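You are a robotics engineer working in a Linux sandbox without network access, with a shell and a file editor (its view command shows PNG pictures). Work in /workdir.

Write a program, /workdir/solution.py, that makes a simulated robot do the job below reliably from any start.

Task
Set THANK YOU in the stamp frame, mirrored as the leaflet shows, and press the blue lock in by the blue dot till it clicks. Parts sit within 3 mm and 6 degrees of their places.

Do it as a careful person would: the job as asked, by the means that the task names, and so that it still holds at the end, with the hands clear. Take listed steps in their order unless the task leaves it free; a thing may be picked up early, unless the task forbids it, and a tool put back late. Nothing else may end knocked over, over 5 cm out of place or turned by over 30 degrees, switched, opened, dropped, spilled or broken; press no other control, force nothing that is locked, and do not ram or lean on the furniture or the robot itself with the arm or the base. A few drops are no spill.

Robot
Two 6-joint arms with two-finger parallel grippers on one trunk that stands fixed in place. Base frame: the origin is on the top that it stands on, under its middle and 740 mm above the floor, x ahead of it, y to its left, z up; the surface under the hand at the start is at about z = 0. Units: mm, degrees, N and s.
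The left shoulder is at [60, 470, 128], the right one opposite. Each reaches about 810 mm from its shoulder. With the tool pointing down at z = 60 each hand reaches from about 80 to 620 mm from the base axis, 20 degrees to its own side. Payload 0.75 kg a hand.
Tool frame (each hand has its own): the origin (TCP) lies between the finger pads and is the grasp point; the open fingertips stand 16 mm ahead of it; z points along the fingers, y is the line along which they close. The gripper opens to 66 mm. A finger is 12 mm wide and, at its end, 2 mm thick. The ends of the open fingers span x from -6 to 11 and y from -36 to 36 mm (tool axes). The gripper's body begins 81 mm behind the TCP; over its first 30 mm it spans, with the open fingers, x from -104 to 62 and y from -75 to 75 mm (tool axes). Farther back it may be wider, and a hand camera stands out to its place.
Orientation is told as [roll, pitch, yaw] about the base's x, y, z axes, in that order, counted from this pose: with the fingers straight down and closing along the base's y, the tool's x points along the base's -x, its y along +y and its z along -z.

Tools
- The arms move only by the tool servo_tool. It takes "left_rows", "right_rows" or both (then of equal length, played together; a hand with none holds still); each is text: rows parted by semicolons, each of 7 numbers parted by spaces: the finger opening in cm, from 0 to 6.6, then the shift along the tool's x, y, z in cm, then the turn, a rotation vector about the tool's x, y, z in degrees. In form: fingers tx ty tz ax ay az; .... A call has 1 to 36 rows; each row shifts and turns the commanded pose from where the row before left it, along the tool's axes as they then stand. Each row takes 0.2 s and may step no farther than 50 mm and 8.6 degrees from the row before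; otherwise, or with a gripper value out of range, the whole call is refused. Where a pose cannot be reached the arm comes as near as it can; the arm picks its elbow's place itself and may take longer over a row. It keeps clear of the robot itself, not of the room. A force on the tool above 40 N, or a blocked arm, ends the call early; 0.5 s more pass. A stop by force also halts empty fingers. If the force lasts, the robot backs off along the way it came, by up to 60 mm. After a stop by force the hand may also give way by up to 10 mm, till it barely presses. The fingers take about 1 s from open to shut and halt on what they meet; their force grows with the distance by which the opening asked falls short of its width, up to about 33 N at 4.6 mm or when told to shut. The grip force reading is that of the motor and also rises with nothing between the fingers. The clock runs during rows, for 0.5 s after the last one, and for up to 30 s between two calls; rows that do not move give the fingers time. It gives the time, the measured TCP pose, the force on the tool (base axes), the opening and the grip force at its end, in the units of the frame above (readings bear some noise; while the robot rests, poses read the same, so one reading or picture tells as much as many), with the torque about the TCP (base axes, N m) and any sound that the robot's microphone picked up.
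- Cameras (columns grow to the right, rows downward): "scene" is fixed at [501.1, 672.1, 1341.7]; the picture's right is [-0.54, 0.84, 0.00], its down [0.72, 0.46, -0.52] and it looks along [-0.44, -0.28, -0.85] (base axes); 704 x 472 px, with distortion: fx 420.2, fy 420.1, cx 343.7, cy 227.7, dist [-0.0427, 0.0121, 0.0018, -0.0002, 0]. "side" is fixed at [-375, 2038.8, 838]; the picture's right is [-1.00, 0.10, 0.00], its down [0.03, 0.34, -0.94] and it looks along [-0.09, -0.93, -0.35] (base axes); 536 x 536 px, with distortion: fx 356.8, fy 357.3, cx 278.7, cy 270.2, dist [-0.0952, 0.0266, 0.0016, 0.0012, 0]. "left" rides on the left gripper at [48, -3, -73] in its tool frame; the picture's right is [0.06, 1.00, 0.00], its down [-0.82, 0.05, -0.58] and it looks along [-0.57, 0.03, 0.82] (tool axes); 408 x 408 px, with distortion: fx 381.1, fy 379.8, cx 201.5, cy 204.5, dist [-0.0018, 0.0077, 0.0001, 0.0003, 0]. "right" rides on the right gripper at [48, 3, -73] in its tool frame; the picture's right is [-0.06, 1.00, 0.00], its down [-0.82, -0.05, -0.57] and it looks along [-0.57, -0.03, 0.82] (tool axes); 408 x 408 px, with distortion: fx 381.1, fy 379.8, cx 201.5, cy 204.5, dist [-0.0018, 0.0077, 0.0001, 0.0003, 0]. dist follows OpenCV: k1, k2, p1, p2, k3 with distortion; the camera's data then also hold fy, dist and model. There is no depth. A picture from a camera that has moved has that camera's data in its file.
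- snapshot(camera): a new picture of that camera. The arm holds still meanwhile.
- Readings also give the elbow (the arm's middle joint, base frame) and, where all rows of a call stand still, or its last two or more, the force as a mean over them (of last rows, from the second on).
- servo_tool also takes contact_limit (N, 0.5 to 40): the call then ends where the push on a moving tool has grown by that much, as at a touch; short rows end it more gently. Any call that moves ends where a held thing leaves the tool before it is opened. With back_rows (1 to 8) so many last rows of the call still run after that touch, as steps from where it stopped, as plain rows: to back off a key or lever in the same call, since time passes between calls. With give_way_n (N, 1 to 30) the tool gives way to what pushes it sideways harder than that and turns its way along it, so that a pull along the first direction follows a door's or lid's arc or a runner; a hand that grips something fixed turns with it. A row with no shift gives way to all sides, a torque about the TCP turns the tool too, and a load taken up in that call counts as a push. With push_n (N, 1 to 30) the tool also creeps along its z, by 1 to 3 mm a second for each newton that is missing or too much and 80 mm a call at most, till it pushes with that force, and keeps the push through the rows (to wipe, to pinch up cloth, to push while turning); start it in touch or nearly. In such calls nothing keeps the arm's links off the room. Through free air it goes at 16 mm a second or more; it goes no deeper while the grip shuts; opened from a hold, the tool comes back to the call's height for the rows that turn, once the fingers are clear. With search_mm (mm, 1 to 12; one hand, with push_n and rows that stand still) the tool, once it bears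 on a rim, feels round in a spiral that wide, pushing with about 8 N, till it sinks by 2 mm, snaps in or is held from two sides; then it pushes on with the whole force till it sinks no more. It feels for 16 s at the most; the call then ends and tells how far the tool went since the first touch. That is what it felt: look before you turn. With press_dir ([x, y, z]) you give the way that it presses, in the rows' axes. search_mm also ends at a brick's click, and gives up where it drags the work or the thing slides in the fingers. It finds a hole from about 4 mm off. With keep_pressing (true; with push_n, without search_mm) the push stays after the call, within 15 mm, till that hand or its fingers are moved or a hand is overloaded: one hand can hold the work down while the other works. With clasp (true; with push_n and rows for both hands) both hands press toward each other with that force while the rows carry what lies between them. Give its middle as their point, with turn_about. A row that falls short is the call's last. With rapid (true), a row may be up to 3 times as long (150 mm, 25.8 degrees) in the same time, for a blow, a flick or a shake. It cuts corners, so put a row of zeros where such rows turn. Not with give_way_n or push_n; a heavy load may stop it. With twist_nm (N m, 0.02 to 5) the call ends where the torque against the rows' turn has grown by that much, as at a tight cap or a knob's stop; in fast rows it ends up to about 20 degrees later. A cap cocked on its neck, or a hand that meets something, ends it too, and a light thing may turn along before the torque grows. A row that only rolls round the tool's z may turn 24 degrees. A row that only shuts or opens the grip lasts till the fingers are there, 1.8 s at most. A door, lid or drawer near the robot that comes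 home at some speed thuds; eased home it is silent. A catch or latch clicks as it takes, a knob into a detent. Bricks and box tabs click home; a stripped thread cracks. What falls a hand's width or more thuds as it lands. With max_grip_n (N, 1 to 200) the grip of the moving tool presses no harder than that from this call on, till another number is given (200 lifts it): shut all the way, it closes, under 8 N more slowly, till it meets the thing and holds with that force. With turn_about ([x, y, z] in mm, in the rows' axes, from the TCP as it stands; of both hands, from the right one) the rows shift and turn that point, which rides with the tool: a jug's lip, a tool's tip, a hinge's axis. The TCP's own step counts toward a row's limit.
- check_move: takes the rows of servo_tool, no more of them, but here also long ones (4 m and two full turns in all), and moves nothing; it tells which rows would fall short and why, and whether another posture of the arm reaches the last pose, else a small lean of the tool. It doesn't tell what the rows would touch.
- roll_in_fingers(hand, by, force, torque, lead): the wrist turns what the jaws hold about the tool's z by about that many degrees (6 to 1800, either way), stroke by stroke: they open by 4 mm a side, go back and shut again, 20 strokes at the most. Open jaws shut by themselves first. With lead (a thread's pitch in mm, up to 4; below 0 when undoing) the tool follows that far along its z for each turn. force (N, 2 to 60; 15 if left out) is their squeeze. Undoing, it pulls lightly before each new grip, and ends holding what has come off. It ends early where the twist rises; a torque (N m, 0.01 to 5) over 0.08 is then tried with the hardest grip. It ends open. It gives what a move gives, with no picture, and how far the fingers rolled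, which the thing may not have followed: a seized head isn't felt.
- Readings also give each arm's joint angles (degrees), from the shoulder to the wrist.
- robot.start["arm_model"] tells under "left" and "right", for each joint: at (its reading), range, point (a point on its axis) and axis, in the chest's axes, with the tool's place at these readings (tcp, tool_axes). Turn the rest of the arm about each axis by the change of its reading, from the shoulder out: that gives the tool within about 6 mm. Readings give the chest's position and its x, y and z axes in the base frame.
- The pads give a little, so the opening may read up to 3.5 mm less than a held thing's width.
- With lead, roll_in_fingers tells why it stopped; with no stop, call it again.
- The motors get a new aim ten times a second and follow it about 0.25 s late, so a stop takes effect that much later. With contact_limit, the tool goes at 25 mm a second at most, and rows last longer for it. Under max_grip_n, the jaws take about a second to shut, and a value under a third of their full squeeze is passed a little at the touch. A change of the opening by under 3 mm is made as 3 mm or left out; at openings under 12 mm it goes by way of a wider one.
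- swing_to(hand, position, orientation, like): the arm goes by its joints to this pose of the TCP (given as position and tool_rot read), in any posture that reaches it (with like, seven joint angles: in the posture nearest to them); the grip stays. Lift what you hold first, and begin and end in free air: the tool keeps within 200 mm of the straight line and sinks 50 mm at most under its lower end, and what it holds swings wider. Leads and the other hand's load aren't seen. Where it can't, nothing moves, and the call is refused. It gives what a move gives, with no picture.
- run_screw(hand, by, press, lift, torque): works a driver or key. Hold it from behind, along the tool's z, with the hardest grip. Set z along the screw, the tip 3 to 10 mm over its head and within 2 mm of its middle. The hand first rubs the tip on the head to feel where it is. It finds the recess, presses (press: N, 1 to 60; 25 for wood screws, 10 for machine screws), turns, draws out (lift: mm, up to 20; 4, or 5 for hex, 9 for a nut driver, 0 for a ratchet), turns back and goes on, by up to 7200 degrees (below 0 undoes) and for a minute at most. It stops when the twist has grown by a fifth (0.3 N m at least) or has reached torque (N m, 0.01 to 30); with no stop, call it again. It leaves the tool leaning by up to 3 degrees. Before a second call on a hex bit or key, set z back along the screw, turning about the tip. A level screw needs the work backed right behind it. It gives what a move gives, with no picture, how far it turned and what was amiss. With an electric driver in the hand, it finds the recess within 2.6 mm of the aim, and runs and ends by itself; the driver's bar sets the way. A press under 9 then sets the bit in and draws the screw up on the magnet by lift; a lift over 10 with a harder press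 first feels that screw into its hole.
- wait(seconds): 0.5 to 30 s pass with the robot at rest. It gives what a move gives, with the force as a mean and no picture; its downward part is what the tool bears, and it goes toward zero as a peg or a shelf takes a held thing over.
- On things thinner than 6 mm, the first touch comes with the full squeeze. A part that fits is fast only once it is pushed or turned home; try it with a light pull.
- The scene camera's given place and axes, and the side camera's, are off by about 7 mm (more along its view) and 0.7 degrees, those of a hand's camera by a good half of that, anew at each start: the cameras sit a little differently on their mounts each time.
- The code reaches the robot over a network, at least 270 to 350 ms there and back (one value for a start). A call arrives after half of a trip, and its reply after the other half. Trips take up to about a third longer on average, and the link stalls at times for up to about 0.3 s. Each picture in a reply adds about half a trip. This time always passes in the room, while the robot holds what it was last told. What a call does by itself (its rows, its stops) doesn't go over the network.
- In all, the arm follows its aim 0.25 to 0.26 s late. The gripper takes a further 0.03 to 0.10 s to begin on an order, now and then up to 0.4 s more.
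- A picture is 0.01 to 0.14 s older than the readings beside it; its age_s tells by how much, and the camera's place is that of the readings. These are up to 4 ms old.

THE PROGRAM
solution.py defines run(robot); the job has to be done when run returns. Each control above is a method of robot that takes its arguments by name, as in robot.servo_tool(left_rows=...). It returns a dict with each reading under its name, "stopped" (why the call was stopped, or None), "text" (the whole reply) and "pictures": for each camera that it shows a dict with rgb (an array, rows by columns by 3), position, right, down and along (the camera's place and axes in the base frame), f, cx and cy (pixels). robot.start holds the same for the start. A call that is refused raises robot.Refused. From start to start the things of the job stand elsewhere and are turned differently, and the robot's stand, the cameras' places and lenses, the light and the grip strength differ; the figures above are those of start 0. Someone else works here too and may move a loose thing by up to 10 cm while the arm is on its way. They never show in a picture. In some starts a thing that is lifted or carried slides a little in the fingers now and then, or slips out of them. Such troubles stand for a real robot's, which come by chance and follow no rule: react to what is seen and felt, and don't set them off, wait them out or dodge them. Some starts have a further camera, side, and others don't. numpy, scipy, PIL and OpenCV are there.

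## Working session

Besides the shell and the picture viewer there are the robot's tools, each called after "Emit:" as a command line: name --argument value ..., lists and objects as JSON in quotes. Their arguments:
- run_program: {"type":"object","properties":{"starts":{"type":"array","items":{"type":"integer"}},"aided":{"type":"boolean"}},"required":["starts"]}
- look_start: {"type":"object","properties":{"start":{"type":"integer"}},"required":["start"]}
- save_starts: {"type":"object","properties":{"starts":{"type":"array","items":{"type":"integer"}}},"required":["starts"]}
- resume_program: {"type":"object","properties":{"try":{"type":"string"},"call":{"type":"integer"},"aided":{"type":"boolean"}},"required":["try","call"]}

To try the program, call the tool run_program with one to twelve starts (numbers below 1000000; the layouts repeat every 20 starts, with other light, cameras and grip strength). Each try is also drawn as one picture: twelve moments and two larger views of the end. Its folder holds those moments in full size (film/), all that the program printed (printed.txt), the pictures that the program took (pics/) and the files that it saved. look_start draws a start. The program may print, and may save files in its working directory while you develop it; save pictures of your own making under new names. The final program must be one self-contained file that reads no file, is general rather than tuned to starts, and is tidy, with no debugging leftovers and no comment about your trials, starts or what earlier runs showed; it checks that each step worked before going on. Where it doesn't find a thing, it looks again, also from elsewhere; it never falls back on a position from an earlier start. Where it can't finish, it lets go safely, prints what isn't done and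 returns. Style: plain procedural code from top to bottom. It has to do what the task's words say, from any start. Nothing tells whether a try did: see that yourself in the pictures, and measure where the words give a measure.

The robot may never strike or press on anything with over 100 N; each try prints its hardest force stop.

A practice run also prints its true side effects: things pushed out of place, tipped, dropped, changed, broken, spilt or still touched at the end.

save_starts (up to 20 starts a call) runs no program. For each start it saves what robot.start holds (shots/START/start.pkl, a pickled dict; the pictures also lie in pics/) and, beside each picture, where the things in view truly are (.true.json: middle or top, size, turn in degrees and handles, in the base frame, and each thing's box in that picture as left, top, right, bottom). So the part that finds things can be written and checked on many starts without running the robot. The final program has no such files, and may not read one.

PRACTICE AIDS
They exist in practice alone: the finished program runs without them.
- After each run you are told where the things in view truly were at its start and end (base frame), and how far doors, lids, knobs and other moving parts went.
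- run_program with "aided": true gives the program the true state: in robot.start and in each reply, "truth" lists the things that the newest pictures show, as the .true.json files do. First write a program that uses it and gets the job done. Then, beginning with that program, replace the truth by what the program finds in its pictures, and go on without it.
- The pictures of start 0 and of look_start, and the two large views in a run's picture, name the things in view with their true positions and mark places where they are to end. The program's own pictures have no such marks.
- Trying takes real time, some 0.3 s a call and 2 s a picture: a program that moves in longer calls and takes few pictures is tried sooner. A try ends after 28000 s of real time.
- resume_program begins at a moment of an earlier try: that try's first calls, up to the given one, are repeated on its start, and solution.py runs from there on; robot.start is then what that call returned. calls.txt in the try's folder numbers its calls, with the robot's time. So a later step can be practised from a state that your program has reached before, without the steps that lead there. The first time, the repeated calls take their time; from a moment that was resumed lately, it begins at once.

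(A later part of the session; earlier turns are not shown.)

```bash
cd /workdir && ls && wc -l p*.py && cat p1.py
```

```text
__pycache__
build.sh
cal1.pkl
cal13.pkl
cal5.pkl
cal9.pkl
calib2.py
col.py
data
dev.py
devhooks.py
devtail.py
dlib.py
e12.py
fric.py
grid.py
letters.pkl
lib.py
mkdata.py
mlib.py
old
p1.py
p2.py
p3.py
p4.py
p5.py
p6.py
p7.py
p9.py
pics
rep.py
runs
shots
show.py
solution.py
start0
summ.py
t0.py
t1.py
t2.py
t3.py
t4.py
t5.py
t6.py
t7.py
t8.py
t_finger.py
t_finger2.py
v
view.py
xlib.py
  211 p1.py
  202 p2.py
  234 p3.py
  185 p4.py
  312 p5.py
  168 p6.py
  175 p7.py
  103 p9.py
 1590 total
"""Sets THANK YOU in the stamp frame and presses the blue lock in.

The hand cameras do all the seeing. The arms are calibrated on the frame and its
board, the parts are found by fitting their edges, and each part is then stood
up or handed over as needed, lowered into the channel and slid up to the last.

Lengths are in mm and angles in radians. Poses are 4 x 4 matrices, singly or in
stacks. A part's x runs along the line of type, its y is the letter's up and its
z points out of the printing face. The frame's axes are those of a set letter.
"""
import functools
import itertools
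from types import SimpleNamespace

import cv2
import numpy as np
from scipy.optimize import least_squares
from scipy.spatial.transform import Rotation

DEG = np.pi / 180
X, Y, Z = np.eye(3)
CORNERS = np.array(list(itertools.product([-0.5, 0.5], repeat=3)))
INNARDS = np.array(list(itertools.product([-0.4, 0, 0.4], repeat=3)))

# The parts, in the order in which they are set, starting away from the blue dot.
LINE = ['T', 'H', 'A', 'N', 'K', 'spacer', 'Y', 'O', 'U', 'lock']
LETTER_WIDTHS = dict(T=18, H=20, A=24, N=22, K=19, Y=23, O=25, U=21, E=17, L=16, W=30)
SIZES = {name: np.array([width, 28.0, 33.0]) for name, width in LETTER_WIDTHS.items()}
SIZES.update(spacer=np.array([12.0, 28.0, 28.0]), lock=np.array([16.0, 28.0, 29.0]),
             unread=np.array([22.0, 28.0, 33.0]))
ARC = np.column_stack([np.cos(np.linspace(0, 2 * np.pi, 33)), np.sin(np.linspace(0, 2 * np.pi, 33))])
# The strokes of the mirrored letters, in a square from -1 to 1.
STROKES = dict(
    A=[[(-1, -1), (0, 1), (1, -1)], [(-0.67, -0.35), (0.67, -0.35)]],
    E=[[(-1, 1), (1, 1), (1, -1), (-1, -1)], [(1, 0), (-0.65, 0)]],
    H=[[(-1, 1), (-1, -1)], [(1, 1), (1, -1)], [(-1, 0), (1, 0)]],
    K=[[(1, 1), (1, -1)], [(-1, 1), (1, -0.2)], [(0.35, 0.19), (-1, -1)]],
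    L=[[(1, 1), (1, -1), (-1, -1)]],
    N=[[(-1, 1), (-1, -1), (1, 1), (1, -1)]],
    O=[ARC],
    T=[[(-1, 1), (1, 1)], [(0, 1), (0, -1)]],
    U=[[(-1, 1), *(ARC[16:] * [1, 0.7] - [0, 0.3]), (1, 1)]],
    W=[[(-1, 1), (-0.5, -1), (0, 0.6), (0.5, -1), (1, 1)]],
    Y=[[(-1, 1), (0, 0), (1, 1)], [(0, 0), (0, -1)]])
INK_HEIGHT, INK_RELIEF = 18.5, 2.0
INK_A,INK_B,INK_W,BEVEL=4,9.5,25,.25
BOARD_SIZE = np.array([540.0, 280.0, 12.0])
FRAME_SIZE = np.array([230.0, 52.0, 26.0])
LEAFLET_SIZE = np.array([480.0, 100.0, 300.0])
LEAFLET_LEAN = 33 * DEG
CHANNEL_SIZE = np.array([201.2, 28.5, 14.5])
DOT_X = -108.9
BOARD_TOP = BOARD_SIZE[2]
FRAME_TOP = BOARD_TOP + FRAME_SIZE[2]
CHANNEL_FLOOR = FRAME_TOP - CHANNEL_SIZE[2]
PARTS_TOP = 58.0
ENTRY_GAP = 7.0

# The arms.
SIDE = dict(left=1, right=-1)
UPPER_ARM, FOREARM, WRIST_TO_TCP = np.hypot(300, 60), 300.0, 200.0
ELBOW_KINK = np.arctan2(60, 300)
TOOL_DOWN = np.diag([-1.0, 1.0, -1.0, 1.0])
WIDE_OPEN = 66.0
FINGER_ROOM = 6.5
PAD_GIVE = 0.9
FINGERTIP = np.array([3.3, 0.0, 16.0])
# Cross-sections of a finger: the tool's z, its span in x, and its span in y beyond half the opening.
FINGER_SECTIONS = [(16, (-1.6, 8.3), (0, 2.1)), (-30, (-17.5, 18), (4.2, 20.4)), (-60, (-30, 27), (6, 27))]
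# The gripper's rail, motor, camera and wrist, as opposite corners in the tool's axes.
HAND_BOXES = [((-32, -78, -104), (26, 78, -76)), ((-104, -24, -135), (-30, 24, -84)),
              ((36, -16, -100), (64, 16, -64)), ((-36, -32, -230), (36, 32, -104))]
# Reading minus command of a joint that has just been turning forward, and backward.
FRICTION_LAG = np.array([[-0.2, -0.6, -0.8, -0.3, -0.35, -0.35], [0.2, 1.7, 0.55, 0.35, 0.45, 0.35]]) * DEG
PARKED = np.array([0, -15, 105, 0, 90, 0]) * DEG


# ---------------------------------------------------------------- geometry

def make_pose(rotation=np.eye(3), position=(0, 0, 0)):
    rotation, position = np.asarray(rotation, float), np.asarray(position, float)
    pose = np.zeros(np.broadcast_shapes(rotation.shape[:-2], position.shape[:-1]) + (4, 4))
    pose[..., :3, :3], pose[..., :3, 3], pose[..., 3, 3] = rotation, position, 1
    return pose


def shift(vector):
    return make_pose(position=vector)


def turn(axis, angle=1.0):
    """The pose that turns about an axis, or by a rotation vector."""
    vector = np.asarray(axis) * np.asarray(angle)[..., None]
    matrices = Rotation.from_rotvec(vector.reshape(-1, 3)).as_matrix()
    return make_pose(matrices.reshape(vector.shape + (3,)))


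def invert(pose):
    back = np.swapaxes(pose[..., :3, :3], -1, -2)
    return make_pose(back, -(back @ pose[..., :3, 3:])[..., 0])


def carry(pose, points):
    """Points given in a pose's axes, in the axes that the pose is given in."""
    return points @ np.swapaxes(pose[..., :3, :3], -1, -2) + pose[..., None, :3, 3]


def nudge(pose, step):
    """A pose shifted and turned on the spot by six numbers in the base's axes."""
    rotation = turn(step[..., 3:6])[..., :3, :3] @ pose[..., :3, :3]
    return make_pose(rotation, pose[..., :3, 3] + step[..., :3])


def difference(pose, origin):
    """The step that nudges origin to pose."""
    rotation = pose[..., :3, :3] @ np.swapaxes(origin[..., :3, :3], -1, -2)
    vector = Rotation.from_matrix(rotation.reshape(-1, 3, 3)).as_rotvec()
    return np.concatenate([pose[..., :3, 3] - origin[..., :3, 3],
                           vector.reshape(rotation.shape[:-1])], -1)


def length(vector):
    return np.linalg.norm(vector, axis=-1)


def unit(vector):
    return vector / (length(vector)[..., None] + 1e-12)


def ramp(value, low, high):
    """0 at low, 1 at high."""
    return np.clip((value - low) / (high - low), 0, 1)


def grid(*axes):
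    return np.array(list(itertools.product(*axes)), float)


def box_distance(points, pose, size):
    """How far points lie outside a box; negative inside."""
    beyond = np.abs((points - pose[:3, 3]) @ pose[:3, :3]) - size / 2
    return length(np.maximum(beyond, 0)) + np.minimum(beyond.max(-1), 0)


# ---------------------------------------------------------------- kinematics

def shoulder(hand):
    return np.array([60.0, 470.0 * SIDE[hand], 128.0])


def forward(hand, joints):
    swing, lift, elbow, twist, bend, roll = np.moveaxis(joints, -1, 0)
    upper = turn(Z, swing) @ turn(Y, lift + ELBOW_KINK)
    fore = turn(Z, swing) @ turn(Y, lift + elbow)
    tool = fore @ turn(Z, twist) @ turn(Y, bend) @ turn(Z, roll)
    tool[..., :3, 3] = (shoulder(hand) + UPPER_ARM * upper[..., :3, 2]
                        + FOREARM * fore[..., :3, 2] + WRIST_TO_TCP * tool[..., :3, 2])
    return tool


def inverse(hand, tool):
    """Joint angles with the elbow up; the arm is stretched where the pose is too far."""
    wrist = tool[..., :3, 3] - WRIST_TO_TCP * tool[..., :3, 2] - shoulder(hand)
    cosine = (length(wrist) ** 2 - UPPER_ARM ** 2 - FOREARM ** 2) / (2 * UPPER_ARM * FOREARM)
    fold = np.arccos(np.clip(cosine, -1, 1))
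    swing = np.arctan2(wrist[..., 1], wrist[..., 0])
    lift = (np.arctan2(length(wrist[..., :2]), wrist[..., 2])
            - np.arctan2(FOREARM * np.sin(fold), UPPER_ARM + FOREARM * np.cos(fold)))
    rest = turn(Y, -lift - fold) @ turn(Z, -swing) @ tool
    return np.stack([swing, lift - ELBOW_KINK, fold + ELBOW_KINK,
                     np.arctan2(rest[..., 1, 2], rest[..., 0, 2]),
                     np.arccos(np.clip(rest[..., 2, 2], -1, 1)),
                     np.arctan2(rest[..., 2, 1], -rest[..., 2, 0])], -1)


def joint_errors(joints, calibration):
    """How far the joints truly stand from their readings: offsets, and sag under gravity."""
    _, lift, elbow, twist, bend, _ = np.moveaxis(joints, -1, 0)
    upper, fore = np.sin(lift + ELBOW_KINK), np.sin(lift + elbow)
    tool = np.cos(lift + elbow) * np.cos(twist) * np.sin(bend) + fore * np.cos(bend)
    loads = np.stack([0.6 * upper + 0.36 * fore + 0.1 * tool - 0.8, 0.9 * fore + 0.25 * tool - 0.8,
                      np.sin(twist) * np.sin(bend), tool], -1)
    errors = np.broadcast_to(calibration[:6], joints.shape).copy()
    errors[..., 1:5] += loads * calibration[6:10]
    return errors


def true_pose(arm, joints):
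    return forward(arm.hand, joints + joint_errors(joints, arm.calibration))


def joints_for(arm, tool):
    joints = inverse(arm.hand, tool)
    return joints - joint_errors(joints - joint_errors(joints, arm.calibration), arm.calibration)


def nominal_mount(hand):
    side = SIDE[hand]
    return shift([47.8, -3 * side, -73.7]) @ turn(Z, (90 - 3.45 * side) * DEG) @ turn(X, -35.1 * DEG)


def camera_mount(arm):
    return nudge(nominal_mount(arm.hand), arm.calibration[10:])


def strain(joints):
    """A cost that grows toward the limits of the joints and is infinite beyond them."""
    low = np.array([-120, -45, 22, -95, 15, -169]) * DEG
    high = np.array([120, 80, 140, 95, 119, 169]) * DEG
    margin = np.minimum(joints - low, high - joints) / (np.array([10, 10, 25, 50, 12, 15]) * DEG)
    return np.where((margin > 0).all(-1), (np.clip(1 - margin, 0, 1) ** 2).sum(-1), np.inf)
```

```bash
cd /workdir && cat p2.py
```

```text
# ---------------------------------------------------------------- clearance

def box_surface(low, high, spacing):
    low, high = np.array(low, float), np.array(high, float)
    points = grid(*[np.linspace(a, b, int((b - a) / spacing) + 2) for a, b in zip(low, high)])
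    return points[((points == low) | (points == high)).any(1)]


def box_corners(boxes):
    return np.vstack([grid(*zip(low, high)) for low, high in boxes])


def finger_points(opening):
    points = []
    for side in (-1, 1):
        tip, middle, root = finger_corners(opening, side).reshape(3, 4, 3)
        rings = [tip + (middle - tip) * part for part in (0, 0.13, 0.27, 0.45, 0.7, 1)] + [(middle + root) / 2, root]
        points += rings + [(ring[:2].mean(0), ring[2:].mean(0)) for ring in rings[2:]]
    return np.vstack(points)


@functools.cache
def body_points():
    points = np.vstack([box_surface(low, high, 26) for low, high in HAND_BOXES[:3]])
    return np.vstack([points[points[:, 2] > -120], box_surface(*HAND_BOXES[3], 70)])


def slab(top):
    return shift([300, 0, top - 100]), np.array([3000, 3000, 200])


def leaflet_box(world):
    return world.leaflet @ shift(LEAFLET_SIZE * [0, 0.5, 0.5]), LEAFLET_SIZE


def obstacles(world, skip=None):
    """The boxes that a hand keeps clear of, as poses and sizes. At first it stays high and near."""
    boxes = [(shift([-20, 0, 500]), np.array([140, 140, 1000]))]
    if world.leaflet is None:
        return boxes + [slab(90), (shift([1060, 0, 0]), np.array([1000, 2000, 1000]))]
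    boxes += [slab(0), leaflet_box(world), (world.board, BOARD_SIZE), (world.frame, FRAME_SIZE)]
    boxes += [(world.frame @ shift([0, 0, -9]), np.array(size)) for size in ([252, 30, 8], [30, 74, 8])]
    return boxes + [(thing.pose, thing.size) for thing in world.things if thing is not skip]


def clearance(tools, points, boxes):
    """The least distance, up to 30 mm, from points that ride on each tool pose to the boxes."""
    middle = (points.min(0) + points.max(0)) / 2
    radius = length(points - middle).max()
    middles = carry(tools, middle[None])[:, 0]
    gaps = np.full(len(tools), 30.0)
    for pose, size in boxes:
        near = box_distance(middles, pose, size) < radius + 30
        if near.any():
            local = carry((invert(pose) @ tools[near]).astype(np.float32), points.astype(np.float32))
            beyond = np.abs(local) - (size / 2).astype(np.float32)
            gaps[near] = np.minimum(gaps[near], beyond.max(-1).min(-1))
    return gaps


def hand_points(arm):
    """The gripper with whatever it holds."""
    points = [finger_points(arm.width), body_points()]
    if arm.held is not None:
        points.append(carry(arm.grip, CORNERS * arm.held.size))
    return np.vstack(points)


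# ---------------------------------------------------------------- moving

def note_reply(world, reply):
    world.reply = reply
    for arm in world.arms:
        rotation = Rotation.from_euler('xyz', reply[arm.hand + '_tool_rot'], degrees=True).as_matrix()
        arm.reading = make_pose(rotation, reply[arm.hand + '_position']) @ TOOL_DOWN
        arm.joints = inverse(arm.hand, arm.reading)
        arm.width = float(np.clip(reply[arm.hand + '_gripper_width'], 0, WIDE_OPEN))


def whereabouts(arm):
    """The tool's true pose. The skew is how its last picture's pose differed from its reading."""
    return true_pose(arm, inverse(arm.hand, nudge(arm.reading, arm.skew)))


def play(world, arm, commands, **options):
    """Runs through commanded joint angles, a row each. False if the robot ended the move early."""
    poses = forward(arm.hand, np.vstack([arm.command, commands]))
    steps = difference(invert(poses[:-1]) @ poses[1:], np.eye(4)) / [10, 10, 10, DEG, DEG, DEG]
    rows = [' '.join(f'{value:.4f}' for value in [arm.opening / 10, *step]) for step in steps]
    for first in range(0, len(rows), 36):
        note_reply(world, world.robot.servo_tool(**{arm.hand + '_rows': ';'.join(rows[first:first + 36])}, **options))
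        if world.reply['stopped'] or 'out of reach' in world.reply['text']:
            arm.command, arm.in_step = arm.joints, False
            return False
    arm.command = commands[-1]
    return True


def set_fingers(world, arm, opening):
    arm.opening = opening
    play(world, arm, arm.command[None])


def swing(world, arm, joints):
    """Goes to joint angles by an absolute command, so that the rows which follow start from a known pose."""
    tool = forward(arm.hand, joints)
    angles = Rotation.from_matrix((tool @ TOOL_DOWN)[:3, :3]).as_euler('xyz', degrees=True)
    try:
        note_reply(world, world.robot.swing_to(hand=arm.hand, position=tool[:3, 3].tolist(), orientation=angles.tolist(),
                                               like=list(world.reply[arm.hand + '_joint angles'])))
    except world.robot.Refused:
        return
    arm.in_step = not world.reply['stopped']
    arm.command = joints if arm.in_step else arm.joints


def route(world, arm, goal):
    """Rows through joint space to the goal, arched as high as it takes to stay clear of everything."""
    parts = np.linspace(0, 1, 61)[:, None]
    boxes, points, best = obstacles(world, arm.held) + [slab(PARTS_TOP)], hand_points(arm), None
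    for lift, elbow in [(0, 0), (-5, 0), (-12, 6), (-22, 16), (-35, 35)]:
        arch = np.sqrt(np.abs(np.sin(np.pi * parts))) * np.array([0, lift, elbow, 0, 0, 0]) * DEG
        path = arm.command + parts * (goal - arm.command) + arch
        gaps = clearance(true_pose(arm, path + FRICTION_LAG.mean(0)), points, boxes)
        if best is None or gaps.min() > best[0]:
            best = gaps.min(), path
        if gaps.min() >= min(gaps[0], gaps[-1], 24) - 2:
            break
    poses = forward(arm.hand, best[1])
    steps = difference(poses[1:], poses[:-1])
    effort = np.r_[0, np.cumsum(np.maximum(length(steps[:, :3]) / 44, length(steps[:, 3:]) / (8 * DEG)) + 1e-6)]
    pace = np.r_[0.5, np.ones(int(effort[-1])), 0.5, 0.15]
    marks = np.cumsum(pace) / pace.sum() * effort[-1]
    return np.column_stack([np.interp(marks, effort, angles) for angles in best[1].T])


def move_joints(world, arm, joints):
    """A move through free air, which begins by parking the other arm."""
    other = world.arms[arm is world.arms[0]]
    if np.abs(joints - PARKED).max() > 1e-6 and np.abs(other.joints - PARKED).max() > 8 * DEG:
        move_joints(world, other, PARKED)
    arm.skew = np.zeros(6)
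    for _ in range(3):
        if not arm.in_step:
            swing(world, arm, arm.joints - [0, 3 * DEG, 0, 0, 0, 0])
        lag = arm.lag.mean(0) + 0.35 * (arm.lag[0] - arm.lag[1]) * np.clip((joints - arm.joints) / DEG, -1, 1)
        if play(world, arm, route(world, arm, joints - lag)):
            return


def travel(world, arm, tool):
    move_joints(world, arm, joints_for(arm, tool))


def glide(world, arm, tool, pace=8.0, touching=False):
    """A straight move at a pace in mm a row. Each joint is led by the lag that its friction causes,
    and that lag is learnt anew unless the move may end against something."""
    here = whereabouts(arm)
    way = difference(tool, here)
    count = int(max(length(way[:3]) / pace, length(way[3:]) / (4 * DEG))) + 1
    parts = np.cumsum(np.r_[np.ones(count), 0.3]) / (count + 0.3)
    goals = forward(arm.hand, joints_for(arm, nudge(here, way * parts[:, None])))
    goals = inverse(arm.hand, nudge(goals, -arm.skew))
    sense = goals[-1] - arm.joints
    side, share = (sense < 0).astype(int), ramp(np.abs(sense), 0.02 * DEG, 0.1 * DEG)
    lag = share * arm.lag[side, range(6)] + (1 - share) * (arm.joints - arm.command)
    commands = goals - lag
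    catch_up = np.abs(commands[0] - arm.command).max() / (2.5 * DEG)
    lead_in = np.linspace(arm.command, commands[0], int(catch_up) + 2)[1:-1]
    arrived = play(world, arm, np.vstack([lead_in, commands]))
    if arrived and not touching:
        found = np.clip(arm.joints - arm.command, *(FRICTION_LAG[side, range(6)] + [[-1.2 * DEG], [1.2 * DEG]]))
        arm.lag[side, range(6)] += 0.7 * share * (found - arm.lag[side, range(6)])
    return arrived


def place_tool(world, arm, tool, tolerance):
    """Glides to a pose and corrects what friction leaves over, until the fingertips are within tolerance."""
    for _ in range(4):
        if not glide(world, arm, tool):
            return False
        miss = difference(whereabouts(arm) @ shift(FINGERTIP), tool @ shift(FINGERTIP))
        if (np.abs(miss) < [tolerance, tolerance, 1.5 * tolerance, *[1.5 * DEG] * 3]).all():
            break
    return True


def rise(world, arm, direction=Z):
    """Draws the hand straight out until it and its load are above all the parts."""
    here = whereabouts(arm)
    way = (PARTS_TOP + 12 - carry(here, hand_points(arm))[:, 2].min()) / direction[2]
    return way < 8 or glide(world, arm, shift(direction * way) @ here, pace=12)


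def look(world, arm):
    shot = world.robot.snapshot(camera=arm.hand)['pictures'][arm.hand]
    view = make_view(arm, shot, arm.width)
    arm.skew = difference(forward(arm.hand, view.joints), arm.reading)
    read_colours(view)
    return view
```

```bash
cd /workdir && cat p3.py p4.py
```

```text
# ---------------------------------------------------------------- pictures

def make_view(arm, shot, opening):
    """A picture with its joint angles, its colour channels and blurred copies for edge finding."""
    camera = make_pose(np.array([shot['right'], shot['down'], shot['along']]).T, shot['position'])
    rgb = shot['rgb'].astype(np.float32)
    red, green, blue = np.moveaxis(rgb, -1, 0)
    opponent = np.dstack([rgb.mean(2), 1.2 * (red - blue), 3 * (green - (red + blue) / 2)])
    logs = np.log(cv2.GaussianBlur(rgb, (0, 0), 1.0) + 6)
    tints = np.dstack([logs.mean(2), logs[..., 0] - logs[..., 2],
                       logs[..., 1] - (logs[..., 0] + logs[..., 2]) / 2])
    view = SimpleNamespace(arm=arm, opening=opening, shape=rgb.shape[:2], tints=tints,
                           joints=inverse(arm.hand, camera @ invert(nominal_mount(arm.hand))),
                           focal=np.array([shot['f'], shot.get('fy', shot['f'])]),
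                           centre=np.array([shot['cx'], shot['cy']]),
                           sharp=cv2.GaussianBlur(opponent, (0, 0), 0.9),
                           soft=cv2.GaussianBlur(opponent, (0, 0), 1.8))
    aim_view(view)
    return view


def aim_view(view):
    """Places the view's camera by the arm's calibration and masks the fingers."""
    view.tool = true_pose(view.arm, view.joints)
    view.camera = view.tool @ camera_mount(view.arm)
    fingers = [carry(view.tool, finger_corners(view.opening, side)) for side in (-1, 1)]
    view.free = ~cover(view, fingers, 4)


def read_colours(view):
    """Maps of the materials, from the tints as they differ from the board's grey."""
    light, warmth, green = np.moveaxis(view.tints - view.arm.grey, -1, 0)
    plain = view.free & (warmth < 0.15) & (warmth > -0.5)
    view.light = light - np.median(light[plain if plain.sum() > 2000 else view.free])
    warmest = np.clip(cv2.dilate(warmth * view.free, np.ones((15, 15), np.uint8)), 0.22, 0.45)
    view.warm = ramp(warmth / warmest, 0.3, 0.65) * ramp(green - 0.28 * warmest, 0.03, 0)
    view.yellow = (warmth > 0.25) & (green > 0.3 * warmth) & (view.light > -0.8)
    view.wood = view.warm * ramp(green, 0.01, 0.05)
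    view.blue = ramp(warmth, -0.5, -0.8)
    view.white = ramp(np.abs(warmth), 0.3, 0.18)
    view.grey = ramp(warmth, -0.24, -0.12) * ramp(warmth, 0.35, 0.2)


def project(view, points):
    local = (points - view.camera[:3, 3]) @ view.camera[:3, :3]
    return local[..., :2] / np.maximum(local[..., 2:], 1) * view.focal + view.centre


def backproject(view, pixels, height):
    rays = np.concatenate([(pixels - view.centre) / view.focal, np.ones_like(pixels[..., :1])], -1)
    rays = rays @ view.camera[:3, :3].T
    return view.camera[:3, 3] + rays * (height - view.camera[2, 3]) / np.minimum(rays[..., 2:], -0.05)


def cover(view, solids, margin):
    """The pixels that convex solids, given by their corners, cover."""
    mask = np.zeros(view.shape, np.uint8)
    for corners in solids:
        ahead = (corners - view.camera[:3, 3]) @ view.camera[:3, 2] > 5
        if ahead.sum() > 2:
            pixels = np.round(project(view, corners[ahead]).clip(-5000, 5000)).astype(np.int32)
            cv2.fillConvexPoly(mask, cv2.convexHull(pixels), 1)
    return cv2.dilate(mask, cv2.getStructuringElement(cv2.MORPH_ELLIPSE, (2 * margin + 1,) * 2)) > 0


def depth_map(view, boxes):
    """How far the view reaches in each pixel before it meets a box or a finger."""
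    depth = np.where(view.free, 5000, 0).astype(np.float32)
    for pose, size in boxes:
        rows, columns = np.nonzero(cover(view, [carry(pose, CORNERS * size)], 0))
        eye = invert(pose) @ view.camera
        rays = np.column_stack([(np.column_stack([columns, rows]) - view.centre) / view.focal, np.ones(len(rows))])
        rays = rays @ eye[:3, :3].T + 1e-9
        entry = ((-np.sign(rays) * size / 2 - eye[:3, 3]) / rays).max(1)
        depth[rows, columns] = np.minimum(depth[rows, columns], entry)
    return cv2.erode(depth, np.ones((3, 3), np.uint8))


def in_sight(view, depth, points):
    reach = sample(depth, project(view, points), cv2.BORDER_CONSTANT, cv2.INTER_NEAREST)
    distance = (points - view.camera[:3, 3]) @ view.camera[:3, 2]
    return (distance > 10) & (distance < reach + 5)


def sample(image, pixels, border=cv2.BORDER_REPLICATE, method=cv2.INTER_LINEAR):
    rows = pixels.reshape(len(pixels), -1, 2).astype(np.float32)
    values = cv2.remap(image.astype(np.float32, copy=False), rows, None, method, borderMode=border)
    return values.reshape(pixels.shape[:-1] + image.shape[2:])


def inside(mask, pixels):
    return sample(mask, pixels, cv2.BORDER_CONSTANT) > 0.5


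# ---------------------------------------------------------------- edge models

def edge_line(start, end, spacing, faces, outward, contrast=0):
    """Samples along an edge. Each holds its point, its stretch of the edge, the normals of the two faces that
    meet there, the way out of the material, 1 where the material is the darker side, and its relief."""
    start, end = np.asarray(start, float), np.asarray(end, float)
    count = max(1, round(length(end - start) / spacing))
    step = (end - start) / count
    return [[start + (k + 0.5) * step, step, *faces, outward, [contrast, 0, 0]] for k in range(count)]


def box_edges(size, spacing, bevel=0.0):
    edges = []
    for axis, first, second in itertools.product(range(3), (-1, 1), (-1, 1)):
        along, one, other = np.roll(np.eye(3), -axis, 0) * [[1], [first], [second]]
        middle, half = (one + other) * (size / 2 - bevel), along * (size / 2 - 1)
        edges += edge_line(middle - half, middle + half, spacing, (one, other), one + other)
    return edges


def loop_edges(points, height, spacing):
    """The edges of a flat marking whose outline runs anticlockwise."""
    points = np.column_stack([points, np.full(len(points), height)])
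    return [edge for start, end in zip(points, np.roll(points, -1, 0))
            for edge in edge_line(start, end, spacing, (Z, Z), np.cross(end - start, Z))]


def frame_edges():
    angles = np.linspace(0, 2 * np.pi, 10, endpoint=False)
    dot = np.column_stack([DOT_X + 3.7 * np.cos(angles), 3.7 * np.sin(angles)])
    mouth = np.array([[1, 1], [-1, 1], [-1, -1], [1, -1]]) * [102.1, 15.6]
    top = FRAME_SIZE[2] / 2
    return np.array(box_edges(FRAME_SIZE, 7) + loop_edges(dot, top, 5) + loop_edges(mouth, top, 9))


@functools.cache
def ink_picture(letter):
    """A letter's face at 8 pixels a mm, with y growing along the rows."""
    picture = np.zeros((257, 257), np.uint8)
    for stroke in STROKES[letter]:
        points = np.array(stroke) * [LETTER_WIDTHS[letter] / 2 - INK_A, INK_B] * 8 + 128
        cv2.polylines(picture, [np.round(points).astype(np.int32)], False, 1, INK_W)
    return picture


@functools.cache
def part_edges(name, spacing):
    edges = box_edges(SIZES[name], spacing, BEVEL)
    if name in STROKES:
        for contour in cv2.findContours(ink_picture(name), cv2.RETR_LIST, cv2.CHAIN_APPROX_NONE)[0]:
            outline = np.column_stack([(contour[::-1, 0] - 128) / 8, np.full(len(contour), INK_HEIGHT)])
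            along = unit(np.roll(outline, -4, 0) - np.roll(outline, 4, 0)) * spacing / 2
            edges += [[point, step, Z, Z, np.cross(step, Z), [1, INK_RELIEF, 0]]
                      for point, step in list(zip(outline, along))[::4 * spacing]]
    return np.array(edges)


def finger_corners(opening, side):
    """The corners of a finger's cross-sections in the tool's axes, from the tip back."""
    corners = [[x, y + opening / 2, z] for z, xs, ys in FINGER_SECTIONS for y in ys for x in xs]
    return np.array(corners) * [1, side, 1]


def finger_edges(opening):
    edges = []
    for side in (-1, 1):
        corners = finger_corners(opening, side)
        for start, end, part, outward in [(0, 1, 1, -side * Y), (0, 4, 0.6, -side * Y), (3, 7, 0.4, X)]:
            end = corners[start] + part * (corners[end] - corners[start])
            edges += edge_line(corners[start], end, 1.2, (-Z, -Z), outward, 1)
    return np.array(edges)


# ---------------------------------------------------------------- edge fitting

def match_edges(view, edges, poses, stretch, reach, depth, material):
    """Looks across each edge sample of each pose for the picture's edge, about reach pixels away.
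    Gives its offset, how sure it is, the sample's weight and how the offset follows the pose."""
    point, along, one, other, outward, contrast = np.moveaxis(edges, 1, 0)
    axes = np.swapaxes(poses[:, :3, :3], 1, 2)
    local = point * np.column_stack([stretch, np.ones((len(poses), 2))])[:, None]
    ray = (axes @ (view.camera[:3, 3] - poses[:, :3, 3])[..., None])[:, None, :, 0] - local
    local = local - Z * (contrast[:, 1] * ((ray * outward).sum(-1) > 0))[..., None]
    distance = length(ray)
    facing = np.stack([(ray * one).sum(-1), (ray * other).sum(-1)]) / distance
    outline = facing.min(0) < 0
    plane = np.cross(ray, along)
    plane = plane * np.sign((plane * outward).sum(-1))[..., None] @ axes
    arm = local @ axes
    points = arm + poses[:, None, :3, 3]
    pixels = project(view, points)
    across = plane @ view.camera[:3, :2]
    scale = view.focal.mean() / np.maximum((points - view.camera[:3, 3]) @ view.camera[:3, 2], 1)
    gradient = unit(plane) * (scale * length(plane) / (length(across) + 1e-9))[..., None]
    slope = np.concatenate([gradient, np.cross(arm, gradient),
                            ((gradient * axes[:, None, 0]).sum(-1) * point[:, 0])[..., None]], -1)
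    weight = scale * length(plane) / distance * in_sight(view, depth, points)
    weight *= np.where(outline, facing.max(0) > 0, 0.6 * ramp(facing.min(0), 0.1, 0.3))

    pitch = max(0.8, reach / 3)
    offsets = np.arange(-8, 9) * pitch if reach > 1.3 else np.arange(-5, 6) * pitch
    line = pixels[:, :, None] + unit(across)[:, :, None] * offsets[:, None]
    colours = sample(view.soft if pitch > 1.5 else view.sharp, line)
    change = colours[:, :, 2:] - colours[:, :, :-2]
    strength = length(change) / (colours[..., 0].mean(-1, keepdims=True) + 25) / np.sqrt(pitch)
    before, peak, after = strength[..., :-2], strength[..., 1:-1], strength[..., 2:]
    sure = peak ** 2 / (peak ** 2 + 0.08 ** 2) * (peak >= before) * (peak > after)
    sure *= (contrast[:, :1] == 0) | (change[:, :, 1:-1, 0] > 0)
    if material is not None:
        within = sample(material, line)
        sure *= np.where(outline[..., None], within[..., :-4] * (1 - 0.6 * within[..., 4:]), 1)
    offset = offsets[2:-2] + pitch * np.clip((after - before) / (4 * peak - 2 * before - 2 * after + 1e-9), -0.5, 0.5)
    best = (sure * np.exp(-0.5 * (offset / reach) ** 2)).argmax(-1)[..., None]
    return np.take_along_axis(offset, best, -1)[..., 0], np.take_along_axis(sure, best, -1)[..., 0], weight, slope


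def fit_edges(view, edges, starts, spread, reaches, depth, material=None, stretch=None):
    """Pulls each starting pose onto the picture's edges, within a spread of shift, turn and stretch.
    The score tells how much of the edges in view was found, and seen how many pixels that is."""
    poses = starts
    stretch = first_stretch = np.ones(len(starts)) if stretch is None else stretch
    prior = 1 / np.maximum(spread, 1e-5) ** 2 * np.ones((len(starts), 7))
    for reach in reaches:
        offset, sure, weight, slope = match_edges(view, edges, poses, stretch, reach, depth, material)
        moved = np.column_stack([difference(poses, starts), stretch - first_stretch])
        step = np.zeros_like(moved)
        for width in (2 * reach, 0.7 * reach):
            miss = offset - (slope @ step[..., None])[..., 0]
            trust = 0.2 * weight * sure / (1 + (miss / width) ** 2) ** 2 / reach ** 2
            weighted = np.swapaxes(slope * trust[..., None], 1, 2)
            information = weighted @ slope
            step = np.linalg.solve(information + prior[:, None] * np.eye(7),
                                   weighted @ offset[..., None] - (prior * moved)[..., None])[..., 0]
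        poses, stretch = nudge(poses, step), stretch + step[:, 6]
    miss = offset - (slope @ step[..., None])[..., 0]
    seen = weight.sum(1)
    score = (weight * sure * np.exp(-0.5 * (miss / reaches[-1]) ** 2)).sum(1) / (seen + 10)
    return SimpleNamespace(poses=poses, stretch=stretch, score=score, seen=seen, information=information)


# ---------------------------------------------------------------- viewpoints

def viewpoint(world, arms, target, distance, direction=Z, roll=None, leeway=20 * DEG):
    """The arm and tool pose that best see a point from a distance and from about a direction."""
    angles = grid([0, 12, 24, 36, 48, 60], np.arange(0, 360, 30))[11:] * DEG
    tilts = turn(Z, angles[:, 1]) @ turn(Y, angles[:, 0]) @ turn(Z, -angles[:, 1])
    off = np.arccos(np.clip(tilts[:, :3, 2] @ unit(np.asarray(direction, float)), -1, 1))
    tilts, off = tilts[off < 2.5 * leeway], off[off < 2.5 * leeway]
    spins = turn(Z, np.arange(0, 360, 20) * DEG)
    cameras = (shift(target) @ tilts[:, None] @ spins @ shift(Z * distance) @ turn(X, np.pi)).reshape(-1, 4, 4)
    points = np.vstack([finger_points(WIDE_OPEN), body_points()])
    options = []
    for arm in arms:
        tools = cameras @ invert(camera_mount(arm))
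        joints = joints_for(arm, tools)
        cost = strain(joints) + np.repeat((off / leeway) ** 2, len(spins))
        cost += 0.3 * np.abs(joints - arm.joints).max(1) if roll is None else 3 * np.abs(joints[:, 5] - roll)
        cost += 1.0 * (np.abs(arm.joints - PARKED).max() < 8 * DEG)
        order = np.argsort(cost)[:min(150, np.isfinite(cost).sum())]
        order = order[clearance(tools[order], points, obstacles(world) + [slab(PARTS_TOP)]) > 14]
        options += [(cost[k], arm, tools[k]) for k in order[:1]]
    return min(options, key=lambda option: option[0])[1:] if options else None


def look_at(world, arms, target, distance, **wishes):
    """Takes a picture of a point, from farther off if need be. None if no camera can get there."""
    for farther in (1, 1.2, 1.45):
        found = viewpoint(world, arms, target, distance * farther, **wishes)
        if found:
            found[0].opening = WIDE_OPEN
            travel(world, *found)
            return look(world, found[0])
    return None


# ---------------------------------------------------------------- calibration

def landmark_poses(values):
    """The frame and the board, from their x, y and heading."""
    heights = BOARD_TOP + FRAME_SIZE[2] / 2, BOARD_TOP / 2
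    return [shift([x, y, z]) @ turn(Z, heading) for (x, y, heading), z in zip(values[32:].reshape(2, 3), heights)]


def predict_sightings(world, values, sightings):
    """Where landmarks would have been measured, were the calibration's values the true ones."""
    places, predicted = landmark_poses(values), np.zeros((len(sightings), 4, 4))
    for index, arm in enumerate(world.arms):
        mine = [k for k, sighting in enumerate(sightings) if sighting.hand == arm.hand]
        if mine:
            trial = SimpleNamespace(hand=arm.hand, calibration=values[16 * index:16 * index + 16])
            tools = true_pose(trial, np.array([sightings[k].joints for k in mine]))
            landmarks = np.array([[*places, tool][sightings[k].landmark] for k, tool in zip(mine, tools)])
            cameras = np.array([sightings[k].camera for k in mine])
            predicted[mine] = cameras @ invert(tools @ camera_mount(trial)) @ landmarks
    return predicted


def solve_calibration(world):
    """Fits both arms' joint errors and camera mounts, and the places of frame and board, to all sightings."""
    arm_spread = np.r_[np.array([1.3, 1.3, 1.3, 3, 3, 3, 1, 0.8, 0.7, 0.5]) * DEG, 3, 3, 4.5, [0.3 * DEG] * 3]
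    measured = np.array([sighting.pose for sighting in world.sightings])
    roots = np.array([sighting.root for sighting in world.sightings])

    def misses(values):
        errors = (roots @ difference(predict_sightings(world, values, world.sightings), measured)[..., None])[..., 0]
        errors /= (1 + (errors ** 2).sum(1, keepdims=True) / 16) ** 0.25
        frame, board = landmark_poses(values)
        seat = difference(invert(board) @ frame, shift(-75 * Y) @ turn(Z, world.frame_turn))[[0, 1, 5]] / [5, 5, 2 * DEG]
        return np.r_[errors.ravel(), values[:32] / np.tile(arm_spread, 2), seat]

    scale = np.r_[arm_spread, arm_spread, [10, 10, 2 * DEG] * 2]
    solution = least_squares(misses, world.values, x_scale=scale, max_nfev=15, ftol=1e-4)
    world.values = solution.x
    world.covariance = np.linalg.inv(solution.jac.T @ solution.jac + np.diag(0.01 / scale ** 2))
    world.frame, world.board = landmark_poses(world.values)
    for index, arm in enumerate(world.arms):
        arm.calibration = world.values[16 * index:16 * index + 16]


def add_sighting(world, view, landmark, fit, best):
    """Keeps a measured pose of the frame (0), the board (1) or the fingers (2), with its certainty."""
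    information = fit.information[best][:6, :6]
    play_in_arm = np.diag(np.r_[[0.5] * 3, [0.1 * DEG] * 3] ** 2) * (0.2 if landmark == 2 else 1)
    values, vectors = np.linalg.eigh(np.linalg.solve(np.eye(6) + information @ play_in_arm, information))
    world.sightings.append(SimpleNamespace(hand=view.arm.hand, joints=view.joints, camera=view.camera, landmark=landmark,
                                           pose=fit.poses[best], root=np.sqrt(np.maximum(values, 0))[:, None] * vectors.T))


def sight_fingers(world, view):
    starts = view.tool @ shift(grid([-5, 0, 5], [-5, 0, 5], [-8, -3, 3, 8]))
    spread = np.r_[6, 6, 6, [0.4 * DEG] * 3, 0]
    fit = fit_edges(view, finger_edges(view.opening), starts, spread, [10, 7, 5, 3, 2, 1, 1], np.full(view.shape, 5000.0))
    if fit.score.max() > 0.75:
        add_sighting(world, view, 2, fit, fit.score.argmax())


def sight_landmark(world, view, landmark):
    """Finds the frame or the board about where the calibration so far expects it, and improves that."""
    sighting = SimpleNamespace(hand=view.arm.hand, joints=view.joints, camera=view.camera, landmark=landmark)
    draws = world.random.multivariate_normal(world.values, 2 * world.covariance, 80, method='cholesky')
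    starts = np.vstack([predict_sightings(world, values, [sighting]) for values in [world.values, *draws]])
    spread = np.r_[difference(starts, starts[0]).std(0) + np.r_[[2] * 3, [0.5 * DEG] * 3], 0]
    edges, material = (frame_edges(), view.warm) if landmark == 0 else (np.array(box_edges(BOARD_SIZE, 12)), view.grey)
    fit = fit_edges(view, edges, starts, spread, [10, 7, 5, 3, 2, 1.3, 1, 1], depth_map(view, []), material)
    best = (fit.score * np.sqrt(fit.seen)).argmax()
    if fit.score[best] < (0.4, 0.3)[landmark] or fit.seen[best] < 150:
        return False
    add_sighting(world, view, landmark, fit, best)
    solve_calibration(world)
    aim_view(view)
    return True


def learn_grey(world, view):
    board = cover(view, [carry(world.board, CORNERS * BOARD_SIZE * [0.95, 0.9, 1])], 0) & view.free & (view.warm < 0.5)
    if board.sum() > 20000:
        view.arm.greys.append(np.median(view.tints[board], 0))
        view.arm.grey = np.median(view.arm.greys, 0)
        read_colours(view)


def detect_frame(view):
    """The fit of a long brown box with a blue dot at one end, and the best pose's index, or None."""
    brown = (view.warm > 0.5) & (view.light < -0.15) & (view.wood < 0.5) & view.free
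    spots = grid(*[np.arange(6, side, 12) for side in view.shape[::-1]])
    spots = backproject(view, spots[inside(brown, spots)], FRAME_TOP) - Z * FRAME_SIZE[2] / 2
    if not len(spots):
        return None
    poses = (shift(spots)[:, None] @ turn(Z, np.arange(0, 180, 6) * DEG)).reshape(-1, 4, 4)[:30000]
    within = sample(brown, project(view, carry(poses, grid(np.linspace(-105, 105, 11), [-16, 16], [13])))).mean(1)
    around = sample(brown, project(view, carry(poses, np.vstack([grid(np.linspace(-100, 100, 5), [-45, 45], [0]),
                                                                 grid([-132, 132], [-15, 15], [0])])))).mean(1)
    starts = poses[np.argsort(around - within)[:60]]
    starts = np.vstack([starts, starts @ turn(Z, np.pi)])
    spread = np.r_[20, 20, 15, 4 * DEG, 4 * DEG, 10 * DEG, 0]
    fit = fit_edges(view, frame_edges(), starts, spread, [10, 7, 5, 3, 2, 1.3, 1, 1], depth_map(view, []), view.warm)
    dots = sample(view.blue, project(view, carry(fit.poses, np.array([[DOT_X, 0, FRAME_SIZE[2] / 2]]))))[:, 0]
    merit = fit.score * (dots > 0.2) * (fit.seen > 350)
    return (fit, merit.argmax()) if merit.max() > 0.4 else None


def find_frame(world):
    """Searches the table from high up for the frame, and starts the calibration from it."""
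    for x, y in grid([300, 400, 200], [0, 120, -120, 240, -240]):
        view = look_at(world, world.arms[:1] if y >= 0 else world.arms[1:], [x, y, 0], 340)
        if view is None:
            continue
        view.arm.grey = np.median(view.tints[view.free], 0)
        read_colours(view)
        found = detect_frame(view)
        if found:
            frame = found[0].poses[found[1]]
            heading = np.arctan2(frame[1, 0], frame[0, 0])
            world.frame_turn = 0 if frame[0, 1] > 0 else np.pi
            board = frame @ turn(Z, world.frame_turn) @ shift(75 * Y)
            world.values = np.r_[np.zeros(32), frame[:2, 3], heading, board[:2, 3], heading + world.frame_turn]
            world.sightings = []
            add_sighting(world, view, 0, *found)
            solve_calibration(world)
            return True
    return False


def calibrate(world):
    """Each camera looks at the frame with the wrist turned many ways. False if it was mostly not seen."""
    for arm in world.arms:
        seen, side = 0, SIDE[arm.hand]
        for roll, along, lean in [(0, 0, (0, 0)), (-70, 40, (-1, 0)), (-140, 0, (0, 1)), (-30, 60, (1, 1)),
                                  (40, -20, (-1, 1)), (90, 60, (0, -1)), (150, 10, (-1, 1))]:
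            target = world.frame[:3, 3] + Y * along * side
            direction = [0.55 * lean[0], 0.55 * lean[1] * side, 1]
            view = look_at(world, [arm], target, 220 if seen > 1 else 290, direction=direction, roll=roll * side * DEG)
            if view is None:
                continue
            learn_grey(world, view)
            sight_fingers(world, view)
            if sight_landmark(world, view, 0):
                seen += 1
                if seen > 1:
                    sight_landmark(world, view, 1)
        if seen < 4:
            return False
    return True
```

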